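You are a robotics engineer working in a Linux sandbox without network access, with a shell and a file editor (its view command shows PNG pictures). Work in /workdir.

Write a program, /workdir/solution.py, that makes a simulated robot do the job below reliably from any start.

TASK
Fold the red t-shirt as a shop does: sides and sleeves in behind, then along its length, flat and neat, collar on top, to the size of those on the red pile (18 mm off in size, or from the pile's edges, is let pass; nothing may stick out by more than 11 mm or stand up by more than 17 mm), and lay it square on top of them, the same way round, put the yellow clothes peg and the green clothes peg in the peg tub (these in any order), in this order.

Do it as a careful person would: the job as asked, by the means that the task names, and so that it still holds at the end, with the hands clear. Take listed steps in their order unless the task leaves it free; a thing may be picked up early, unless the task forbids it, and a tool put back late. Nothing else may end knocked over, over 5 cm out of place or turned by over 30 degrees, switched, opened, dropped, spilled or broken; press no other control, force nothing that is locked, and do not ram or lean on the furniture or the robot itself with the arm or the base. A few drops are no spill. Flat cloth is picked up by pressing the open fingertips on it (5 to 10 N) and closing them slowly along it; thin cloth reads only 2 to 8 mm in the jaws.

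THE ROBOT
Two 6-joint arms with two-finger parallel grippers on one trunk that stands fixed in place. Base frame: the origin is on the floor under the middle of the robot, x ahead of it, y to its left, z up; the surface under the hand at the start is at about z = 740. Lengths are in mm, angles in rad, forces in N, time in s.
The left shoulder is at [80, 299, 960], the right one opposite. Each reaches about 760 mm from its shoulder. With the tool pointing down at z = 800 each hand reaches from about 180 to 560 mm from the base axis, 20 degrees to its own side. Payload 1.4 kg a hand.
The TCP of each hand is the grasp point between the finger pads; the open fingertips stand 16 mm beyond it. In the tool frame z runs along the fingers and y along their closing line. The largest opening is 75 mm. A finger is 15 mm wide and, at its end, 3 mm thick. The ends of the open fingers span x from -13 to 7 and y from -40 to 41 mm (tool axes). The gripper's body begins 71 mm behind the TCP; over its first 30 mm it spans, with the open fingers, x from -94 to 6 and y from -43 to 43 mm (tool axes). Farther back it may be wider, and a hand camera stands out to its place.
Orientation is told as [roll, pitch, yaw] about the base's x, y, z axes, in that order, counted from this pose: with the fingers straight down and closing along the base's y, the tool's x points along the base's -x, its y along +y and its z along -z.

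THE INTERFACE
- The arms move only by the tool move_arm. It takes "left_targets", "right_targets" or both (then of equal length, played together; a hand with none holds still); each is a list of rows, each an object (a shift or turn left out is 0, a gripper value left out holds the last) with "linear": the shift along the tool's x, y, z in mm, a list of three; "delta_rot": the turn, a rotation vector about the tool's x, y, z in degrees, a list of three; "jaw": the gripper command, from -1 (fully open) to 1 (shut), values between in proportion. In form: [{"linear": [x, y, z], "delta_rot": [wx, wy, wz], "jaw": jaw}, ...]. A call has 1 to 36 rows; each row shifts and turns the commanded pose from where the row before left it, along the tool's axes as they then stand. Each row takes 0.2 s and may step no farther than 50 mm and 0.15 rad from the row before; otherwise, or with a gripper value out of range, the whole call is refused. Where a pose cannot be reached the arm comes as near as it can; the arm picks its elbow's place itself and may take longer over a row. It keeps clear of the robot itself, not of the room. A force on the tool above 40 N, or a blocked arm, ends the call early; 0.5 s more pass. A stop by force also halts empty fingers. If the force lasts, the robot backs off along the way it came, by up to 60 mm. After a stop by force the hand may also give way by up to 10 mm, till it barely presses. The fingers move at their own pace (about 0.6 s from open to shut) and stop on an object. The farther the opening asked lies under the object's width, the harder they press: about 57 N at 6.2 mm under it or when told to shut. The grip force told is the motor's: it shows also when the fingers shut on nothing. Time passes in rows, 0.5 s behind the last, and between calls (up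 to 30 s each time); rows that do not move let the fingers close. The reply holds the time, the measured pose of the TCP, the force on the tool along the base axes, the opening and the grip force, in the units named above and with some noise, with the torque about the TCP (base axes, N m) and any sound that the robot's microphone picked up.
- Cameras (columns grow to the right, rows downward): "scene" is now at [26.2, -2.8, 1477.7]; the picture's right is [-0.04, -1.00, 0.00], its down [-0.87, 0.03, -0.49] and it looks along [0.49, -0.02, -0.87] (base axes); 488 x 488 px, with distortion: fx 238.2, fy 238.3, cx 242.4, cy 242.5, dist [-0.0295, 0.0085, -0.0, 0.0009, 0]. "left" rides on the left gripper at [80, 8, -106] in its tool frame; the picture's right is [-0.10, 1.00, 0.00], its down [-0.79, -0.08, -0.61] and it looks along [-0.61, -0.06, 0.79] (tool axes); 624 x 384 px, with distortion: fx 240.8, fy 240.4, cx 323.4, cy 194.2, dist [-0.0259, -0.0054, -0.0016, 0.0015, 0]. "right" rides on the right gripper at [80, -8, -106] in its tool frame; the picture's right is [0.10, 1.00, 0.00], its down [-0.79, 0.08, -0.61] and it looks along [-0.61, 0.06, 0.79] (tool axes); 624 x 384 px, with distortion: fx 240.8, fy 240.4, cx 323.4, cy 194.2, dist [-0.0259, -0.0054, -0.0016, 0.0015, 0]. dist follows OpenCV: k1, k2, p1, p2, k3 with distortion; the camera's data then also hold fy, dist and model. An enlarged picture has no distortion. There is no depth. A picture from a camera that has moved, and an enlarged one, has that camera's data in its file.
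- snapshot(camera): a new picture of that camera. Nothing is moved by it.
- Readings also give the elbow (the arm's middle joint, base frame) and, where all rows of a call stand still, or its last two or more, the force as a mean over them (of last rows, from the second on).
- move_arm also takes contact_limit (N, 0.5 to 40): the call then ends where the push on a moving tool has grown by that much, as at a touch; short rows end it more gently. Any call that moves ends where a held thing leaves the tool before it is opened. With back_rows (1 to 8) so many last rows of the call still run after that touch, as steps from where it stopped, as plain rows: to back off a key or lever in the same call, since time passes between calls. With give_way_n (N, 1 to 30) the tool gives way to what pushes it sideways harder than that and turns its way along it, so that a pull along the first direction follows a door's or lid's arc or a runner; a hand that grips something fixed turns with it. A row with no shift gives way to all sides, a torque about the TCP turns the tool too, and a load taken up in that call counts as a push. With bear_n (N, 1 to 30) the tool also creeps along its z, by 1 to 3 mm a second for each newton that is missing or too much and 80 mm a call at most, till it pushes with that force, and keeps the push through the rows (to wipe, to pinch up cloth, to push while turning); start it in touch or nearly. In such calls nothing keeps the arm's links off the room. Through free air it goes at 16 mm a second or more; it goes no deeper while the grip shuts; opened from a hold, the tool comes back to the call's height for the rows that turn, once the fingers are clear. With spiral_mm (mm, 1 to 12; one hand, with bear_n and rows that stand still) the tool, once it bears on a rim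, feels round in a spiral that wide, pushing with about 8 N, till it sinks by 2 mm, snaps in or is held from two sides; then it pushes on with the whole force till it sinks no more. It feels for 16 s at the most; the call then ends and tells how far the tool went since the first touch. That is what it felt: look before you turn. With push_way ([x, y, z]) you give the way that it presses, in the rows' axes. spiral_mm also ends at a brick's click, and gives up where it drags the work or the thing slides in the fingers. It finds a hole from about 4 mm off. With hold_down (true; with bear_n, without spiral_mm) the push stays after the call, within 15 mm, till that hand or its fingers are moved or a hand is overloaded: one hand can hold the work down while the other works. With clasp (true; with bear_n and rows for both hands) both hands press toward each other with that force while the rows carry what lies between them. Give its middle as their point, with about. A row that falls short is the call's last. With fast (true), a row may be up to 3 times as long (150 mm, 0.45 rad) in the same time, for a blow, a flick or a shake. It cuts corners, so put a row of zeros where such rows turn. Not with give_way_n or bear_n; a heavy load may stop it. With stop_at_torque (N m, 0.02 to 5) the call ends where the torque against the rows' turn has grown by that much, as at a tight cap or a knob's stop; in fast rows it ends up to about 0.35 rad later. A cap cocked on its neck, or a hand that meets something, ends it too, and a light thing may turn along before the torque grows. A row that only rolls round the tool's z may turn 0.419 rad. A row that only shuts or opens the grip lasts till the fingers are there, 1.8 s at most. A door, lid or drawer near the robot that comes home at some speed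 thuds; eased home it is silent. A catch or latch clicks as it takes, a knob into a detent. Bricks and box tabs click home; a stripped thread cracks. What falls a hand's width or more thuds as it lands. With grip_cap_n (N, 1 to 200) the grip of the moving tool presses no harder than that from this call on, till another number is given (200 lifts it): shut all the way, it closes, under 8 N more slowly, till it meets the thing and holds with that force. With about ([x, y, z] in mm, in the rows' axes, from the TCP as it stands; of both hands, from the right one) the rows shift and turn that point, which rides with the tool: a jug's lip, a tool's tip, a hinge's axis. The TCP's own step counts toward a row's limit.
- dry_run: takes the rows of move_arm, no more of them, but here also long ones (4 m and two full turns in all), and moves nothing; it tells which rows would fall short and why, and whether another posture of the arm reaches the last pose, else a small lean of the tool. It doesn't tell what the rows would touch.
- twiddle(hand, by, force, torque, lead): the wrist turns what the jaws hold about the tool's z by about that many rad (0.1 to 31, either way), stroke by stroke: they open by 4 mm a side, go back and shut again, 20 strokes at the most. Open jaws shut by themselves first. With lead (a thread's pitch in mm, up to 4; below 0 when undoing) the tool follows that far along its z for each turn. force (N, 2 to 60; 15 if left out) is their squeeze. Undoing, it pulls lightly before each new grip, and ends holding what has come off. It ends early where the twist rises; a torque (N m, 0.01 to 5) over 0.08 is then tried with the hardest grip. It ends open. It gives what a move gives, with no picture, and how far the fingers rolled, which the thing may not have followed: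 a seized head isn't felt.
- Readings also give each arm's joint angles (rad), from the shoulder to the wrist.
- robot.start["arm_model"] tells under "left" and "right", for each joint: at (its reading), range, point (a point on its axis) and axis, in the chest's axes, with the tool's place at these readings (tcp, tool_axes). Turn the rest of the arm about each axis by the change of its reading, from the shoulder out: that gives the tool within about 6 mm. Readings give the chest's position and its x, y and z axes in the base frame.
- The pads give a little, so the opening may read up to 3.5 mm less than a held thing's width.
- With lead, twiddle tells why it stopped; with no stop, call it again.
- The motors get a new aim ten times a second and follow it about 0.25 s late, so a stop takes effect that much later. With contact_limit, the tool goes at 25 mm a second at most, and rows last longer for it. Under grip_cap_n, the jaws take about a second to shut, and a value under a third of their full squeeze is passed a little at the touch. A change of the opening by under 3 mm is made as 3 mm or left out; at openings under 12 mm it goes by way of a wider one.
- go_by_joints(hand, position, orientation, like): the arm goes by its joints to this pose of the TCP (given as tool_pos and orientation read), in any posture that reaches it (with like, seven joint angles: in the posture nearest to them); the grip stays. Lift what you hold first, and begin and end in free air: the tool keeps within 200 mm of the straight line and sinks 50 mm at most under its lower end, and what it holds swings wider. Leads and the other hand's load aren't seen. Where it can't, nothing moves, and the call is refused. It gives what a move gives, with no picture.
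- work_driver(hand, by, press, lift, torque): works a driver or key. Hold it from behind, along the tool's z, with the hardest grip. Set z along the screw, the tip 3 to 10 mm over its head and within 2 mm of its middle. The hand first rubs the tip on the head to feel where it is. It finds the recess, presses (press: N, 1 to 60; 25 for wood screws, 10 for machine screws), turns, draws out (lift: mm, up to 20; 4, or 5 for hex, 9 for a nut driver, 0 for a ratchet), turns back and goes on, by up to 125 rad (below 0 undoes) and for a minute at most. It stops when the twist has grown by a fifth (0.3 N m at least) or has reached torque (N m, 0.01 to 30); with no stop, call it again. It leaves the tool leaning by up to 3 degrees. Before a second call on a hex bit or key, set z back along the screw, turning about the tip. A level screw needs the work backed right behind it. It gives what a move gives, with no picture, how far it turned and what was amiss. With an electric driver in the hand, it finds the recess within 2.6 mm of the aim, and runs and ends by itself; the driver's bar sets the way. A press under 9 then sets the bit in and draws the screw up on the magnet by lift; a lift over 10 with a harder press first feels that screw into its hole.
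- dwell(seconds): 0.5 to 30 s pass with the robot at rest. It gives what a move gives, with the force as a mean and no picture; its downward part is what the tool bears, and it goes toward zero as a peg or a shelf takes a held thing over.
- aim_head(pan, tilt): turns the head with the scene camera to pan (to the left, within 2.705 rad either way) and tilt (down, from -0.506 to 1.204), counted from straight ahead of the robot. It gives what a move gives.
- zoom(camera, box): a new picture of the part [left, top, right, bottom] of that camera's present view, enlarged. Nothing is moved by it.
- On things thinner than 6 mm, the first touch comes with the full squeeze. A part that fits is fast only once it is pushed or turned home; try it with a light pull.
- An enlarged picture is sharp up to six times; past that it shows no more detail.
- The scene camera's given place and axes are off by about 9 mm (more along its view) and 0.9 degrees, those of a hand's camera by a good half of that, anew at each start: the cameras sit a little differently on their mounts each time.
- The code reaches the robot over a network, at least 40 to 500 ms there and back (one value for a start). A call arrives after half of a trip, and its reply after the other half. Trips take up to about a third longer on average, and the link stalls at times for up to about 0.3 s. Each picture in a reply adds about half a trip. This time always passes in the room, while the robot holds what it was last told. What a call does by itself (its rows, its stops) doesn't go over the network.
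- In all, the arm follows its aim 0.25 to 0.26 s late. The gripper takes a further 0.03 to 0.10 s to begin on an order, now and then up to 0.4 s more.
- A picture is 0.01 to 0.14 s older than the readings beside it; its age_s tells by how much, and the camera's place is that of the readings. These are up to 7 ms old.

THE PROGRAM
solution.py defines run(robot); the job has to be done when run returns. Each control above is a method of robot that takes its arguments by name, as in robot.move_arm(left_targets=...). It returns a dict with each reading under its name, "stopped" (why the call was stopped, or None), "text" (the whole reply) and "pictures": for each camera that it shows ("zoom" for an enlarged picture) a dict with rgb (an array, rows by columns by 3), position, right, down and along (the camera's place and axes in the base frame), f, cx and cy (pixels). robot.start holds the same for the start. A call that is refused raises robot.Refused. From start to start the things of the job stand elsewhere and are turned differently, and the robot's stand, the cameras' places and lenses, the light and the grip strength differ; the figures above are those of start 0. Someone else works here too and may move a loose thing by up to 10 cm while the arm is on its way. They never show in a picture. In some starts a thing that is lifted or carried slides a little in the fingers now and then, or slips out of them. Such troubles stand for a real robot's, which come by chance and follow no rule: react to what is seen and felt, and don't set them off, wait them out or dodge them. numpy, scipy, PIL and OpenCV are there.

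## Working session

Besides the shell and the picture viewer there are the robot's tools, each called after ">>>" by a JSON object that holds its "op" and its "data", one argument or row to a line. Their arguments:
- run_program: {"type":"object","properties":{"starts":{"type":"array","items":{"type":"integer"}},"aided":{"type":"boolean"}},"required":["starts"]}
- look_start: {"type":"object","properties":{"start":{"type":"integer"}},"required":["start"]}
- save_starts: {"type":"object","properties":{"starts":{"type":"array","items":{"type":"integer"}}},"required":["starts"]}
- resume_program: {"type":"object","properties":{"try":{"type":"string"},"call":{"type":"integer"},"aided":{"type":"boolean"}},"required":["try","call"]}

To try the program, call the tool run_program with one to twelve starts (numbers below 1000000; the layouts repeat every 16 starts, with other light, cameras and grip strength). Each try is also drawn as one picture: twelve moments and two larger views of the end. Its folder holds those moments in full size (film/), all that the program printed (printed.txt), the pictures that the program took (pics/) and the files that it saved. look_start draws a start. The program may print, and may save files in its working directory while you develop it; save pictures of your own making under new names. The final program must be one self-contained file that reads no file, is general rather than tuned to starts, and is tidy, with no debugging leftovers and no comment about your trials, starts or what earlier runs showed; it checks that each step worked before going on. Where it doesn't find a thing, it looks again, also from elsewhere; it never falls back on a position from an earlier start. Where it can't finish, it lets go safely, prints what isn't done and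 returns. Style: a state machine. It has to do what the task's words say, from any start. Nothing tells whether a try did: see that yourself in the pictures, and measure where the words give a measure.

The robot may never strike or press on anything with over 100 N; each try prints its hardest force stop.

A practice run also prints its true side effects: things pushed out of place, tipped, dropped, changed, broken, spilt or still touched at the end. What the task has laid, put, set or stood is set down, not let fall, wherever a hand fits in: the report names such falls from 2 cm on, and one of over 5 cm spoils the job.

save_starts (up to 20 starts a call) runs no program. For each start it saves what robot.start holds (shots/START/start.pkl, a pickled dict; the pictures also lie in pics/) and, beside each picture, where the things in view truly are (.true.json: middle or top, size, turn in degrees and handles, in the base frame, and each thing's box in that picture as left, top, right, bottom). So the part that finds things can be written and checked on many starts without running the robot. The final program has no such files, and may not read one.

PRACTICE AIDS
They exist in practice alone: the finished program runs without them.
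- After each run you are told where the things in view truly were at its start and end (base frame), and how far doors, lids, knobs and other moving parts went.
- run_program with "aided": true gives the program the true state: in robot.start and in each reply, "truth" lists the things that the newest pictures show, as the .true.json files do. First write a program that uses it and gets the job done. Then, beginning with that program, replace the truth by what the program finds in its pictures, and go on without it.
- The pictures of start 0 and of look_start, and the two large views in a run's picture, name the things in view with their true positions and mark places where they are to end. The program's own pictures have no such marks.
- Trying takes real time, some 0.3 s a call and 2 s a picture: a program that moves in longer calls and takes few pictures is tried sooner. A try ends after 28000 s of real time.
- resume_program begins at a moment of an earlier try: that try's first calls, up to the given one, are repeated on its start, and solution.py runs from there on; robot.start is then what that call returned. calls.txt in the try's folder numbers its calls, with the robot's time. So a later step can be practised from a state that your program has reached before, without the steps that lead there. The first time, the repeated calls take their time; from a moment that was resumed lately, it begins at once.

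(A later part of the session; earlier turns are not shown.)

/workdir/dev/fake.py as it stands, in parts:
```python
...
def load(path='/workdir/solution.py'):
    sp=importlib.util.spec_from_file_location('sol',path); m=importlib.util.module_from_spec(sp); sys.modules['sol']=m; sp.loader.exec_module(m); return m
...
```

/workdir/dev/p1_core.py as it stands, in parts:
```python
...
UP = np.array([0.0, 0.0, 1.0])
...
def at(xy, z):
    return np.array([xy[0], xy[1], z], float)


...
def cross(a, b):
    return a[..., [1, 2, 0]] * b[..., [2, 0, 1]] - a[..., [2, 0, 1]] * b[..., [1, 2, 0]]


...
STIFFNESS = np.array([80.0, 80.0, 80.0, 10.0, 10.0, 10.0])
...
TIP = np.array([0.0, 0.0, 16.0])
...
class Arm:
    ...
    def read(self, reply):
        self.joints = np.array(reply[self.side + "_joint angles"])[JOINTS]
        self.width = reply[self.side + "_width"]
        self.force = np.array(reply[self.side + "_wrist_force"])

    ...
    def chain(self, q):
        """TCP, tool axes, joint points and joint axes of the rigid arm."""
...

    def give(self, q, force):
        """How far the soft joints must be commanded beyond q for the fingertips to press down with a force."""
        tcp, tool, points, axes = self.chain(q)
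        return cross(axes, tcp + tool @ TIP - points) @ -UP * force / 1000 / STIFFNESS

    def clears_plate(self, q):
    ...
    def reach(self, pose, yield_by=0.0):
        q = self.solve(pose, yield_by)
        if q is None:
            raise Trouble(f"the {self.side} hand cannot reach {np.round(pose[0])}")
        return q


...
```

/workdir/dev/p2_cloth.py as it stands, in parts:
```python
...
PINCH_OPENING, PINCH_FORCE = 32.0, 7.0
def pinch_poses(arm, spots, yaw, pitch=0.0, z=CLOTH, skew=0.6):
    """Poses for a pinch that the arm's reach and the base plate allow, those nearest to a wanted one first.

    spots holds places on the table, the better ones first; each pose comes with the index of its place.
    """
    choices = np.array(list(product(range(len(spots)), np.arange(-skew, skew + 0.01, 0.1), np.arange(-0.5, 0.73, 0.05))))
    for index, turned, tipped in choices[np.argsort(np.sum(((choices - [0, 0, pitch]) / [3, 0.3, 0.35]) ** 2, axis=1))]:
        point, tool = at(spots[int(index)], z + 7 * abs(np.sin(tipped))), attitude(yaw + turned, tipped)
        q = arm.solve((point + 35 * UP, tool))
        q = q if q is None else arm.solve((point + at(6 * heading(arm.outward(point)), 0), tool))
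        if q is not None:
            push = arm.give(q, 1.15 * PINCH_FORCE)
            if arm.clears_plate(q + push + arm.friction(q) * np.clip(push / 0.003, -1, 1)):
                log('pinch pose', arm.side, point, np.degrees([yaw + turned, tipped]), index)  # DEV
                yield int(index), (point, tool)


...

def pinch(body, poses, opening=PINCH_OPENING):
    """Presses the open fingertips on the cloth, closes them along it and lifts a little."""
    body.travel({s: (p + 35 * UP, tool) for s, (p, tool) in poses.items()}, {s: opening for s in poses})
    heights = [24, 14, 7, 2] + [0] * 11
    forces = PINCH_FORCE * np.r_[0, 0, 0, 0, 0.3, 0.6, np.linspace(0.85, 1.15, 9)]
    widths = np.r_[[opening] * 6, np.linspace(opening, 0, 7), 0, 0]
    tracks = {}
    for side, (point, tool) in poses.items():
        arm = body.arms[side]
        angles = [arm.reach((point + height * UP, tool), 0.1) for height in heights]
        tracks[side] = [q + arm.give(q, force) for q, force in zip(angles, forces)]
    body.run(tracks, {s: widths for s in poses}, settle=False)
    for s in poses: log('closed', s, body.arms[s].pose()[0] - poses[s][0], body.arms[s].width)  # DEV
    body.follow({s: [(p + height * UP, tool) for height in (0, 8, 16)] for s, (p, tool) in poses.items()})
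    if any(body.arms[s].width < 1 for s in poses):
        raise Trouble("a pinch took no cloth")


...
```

View /tmp/a.png

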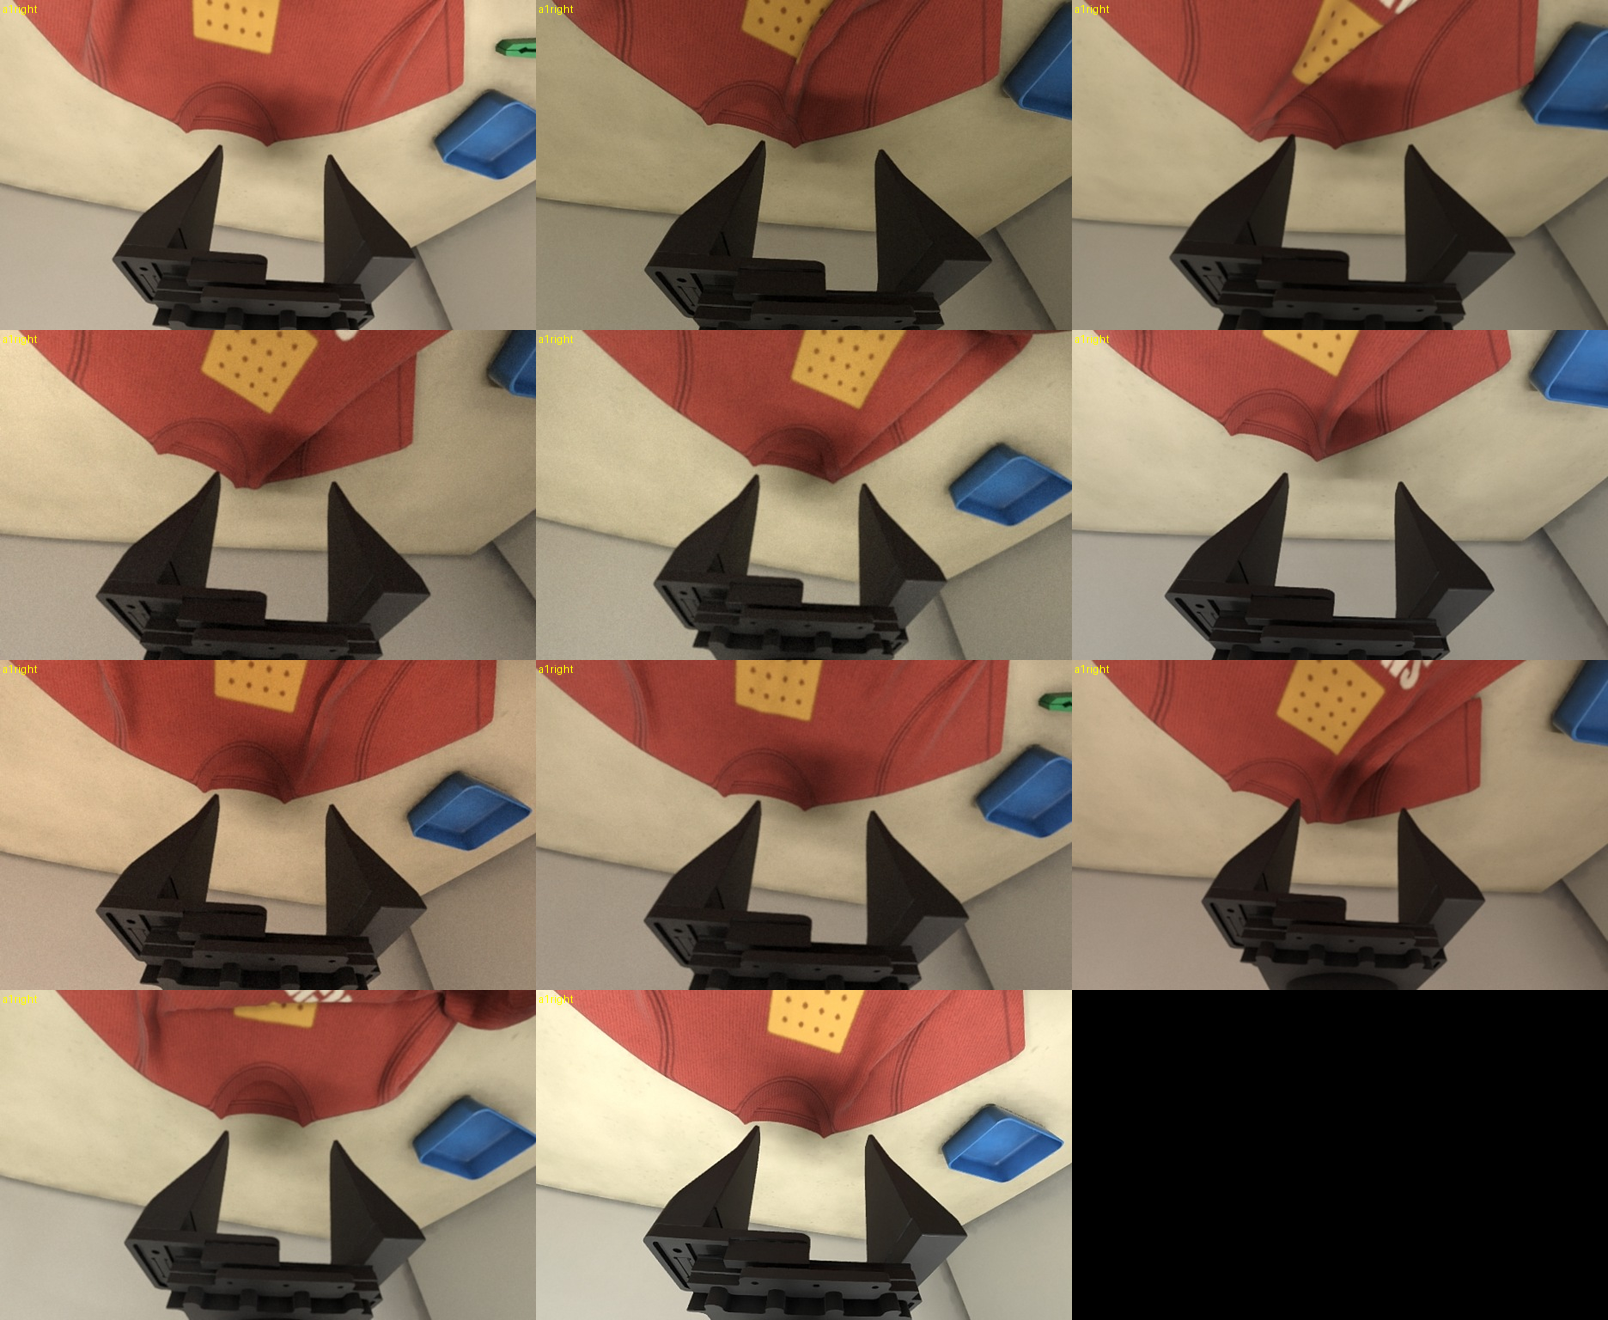

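```bash
cd /workdir
python3 - <<'E'
s=open('/workdir/dev/p1_core.py').read()
s=s.replace('''    def give(self, q, force):
        """How far the soft joints must be commanded beyond q for the fingertips to press down with a force."""
        tcp, tool, points, axes = self.chain(q)
        return cross(axes, tcp + tool @ TIP - points) @ -UP * force / 1000 / STIFFNESS
''','''    def give(self, q, force):
        """How far the soft joints must be commanded beyond q for the fingertips to press with a force."""
        tcp, tool, points, axes = self.chain(q)
        return cross(axes, tcp + tool @ TIP - points) @ force / 1000 / STIFFNESS
''')
open('/workdir/dev/p1_core.py','w').write(s)
s=open('/workdir/dev/p2_cloth.py').read()
s=s.replace("push = arm.give(q, 1.15 * PINCH_FORCE)","push = arm.give(q, -1.15 * PINCH_FORCE * UP)")
s=s.replace("np.arange(-0.5, 0.73, 0.05)","np.arange(-0.5, 0.68, 0.05)")
s=s.replace('''def pinch(body, poses, opening=PINCH_OPENING):
    """Presses the open fingertips on the cloth, closes them along it and lifts a little."""
''','''def pinch(body, poses, opening=PINCH_OPENING, sweeps=None):
    """Presses the open fingertips on the cloth, closes them along it and lifts a little.

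    sweeps tells how each hand shifts while its fingers close.
    """
    sweeps = {s: at((sweeps or {}).get(s, (0, 0)), 0) for s in poses}
''')
s=s.replace('''        angles = [arm.reach((point + height * UP, tool), 0.1) for height in heights]
        tracks[side] = [q + arm.give(q, force) for q, force in zip(angles, forces)]''','''        angles = [arm.reach((point + height * UP + (1 - width / opening) * sweeps[side], tool), 0.2)
                  for height, width in zip(heights, widths)]
        tracks[side] = [q + arm.give(q, -force * UP) for q, force in zip(angles, forces)]''')
s=s.replace("[(p + height * UP, tool) for height in (0, 8, 16)] for s, (p, tool) in poses.items()})","[(p + sweeps[s] + height * UP, tool) for height in (0, 8, 16)]\n                 for s, (p, tool) in poses.items()})")
open('/workdir/dev/p2_cloth.py','w').write(s)
E
grep -n "folded" -A14 runs/019_start0/pics/*.true.json 2>/dev/null | head -5; python3 - <<'E'
import json,glob
for s in range(16):
    for f in glob.glob(f'/workdir/shots/{s}/pics/*.true.json'):
        for t in json.load(open(f))['things']:
            if 'folded' in t['name']: print(s,f[-20:],t)
E
```

```text
8 /000_scene.true.json {'name': 'folded red t-shirt', 'centre': [361.0, -420.0, 771.0], 'size': [215.0, 244.0, 21.0], 'yaw': -88.0, 'tilt': 0, 'foot_top_z': [761.0, 781.0], 'box': [312, 206, 363, 258]}
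8 /000_right.true.json {'name': 'folded red t-shirt', 'centre': [361.0, -420.0, 771.0], 'size': [215.0, 244.0, 21.0], 'yaw': -88.0, 'tilt': 0, 'foot_top_z': [761.0, 781.0], 'box': [-22, 33, 168, 189]}
8 s/000_left.true.json {'name': 'folded red t-shirt', 'centre': [361.0, -420.0, 771.0], 'size': [215.0, 244.0, 21.0], 'yaw': -88.0, 'tilt': 0, 'foot_top_z': [761.0, 781.0], 'box': [-22, 165, 35, 233]}
```

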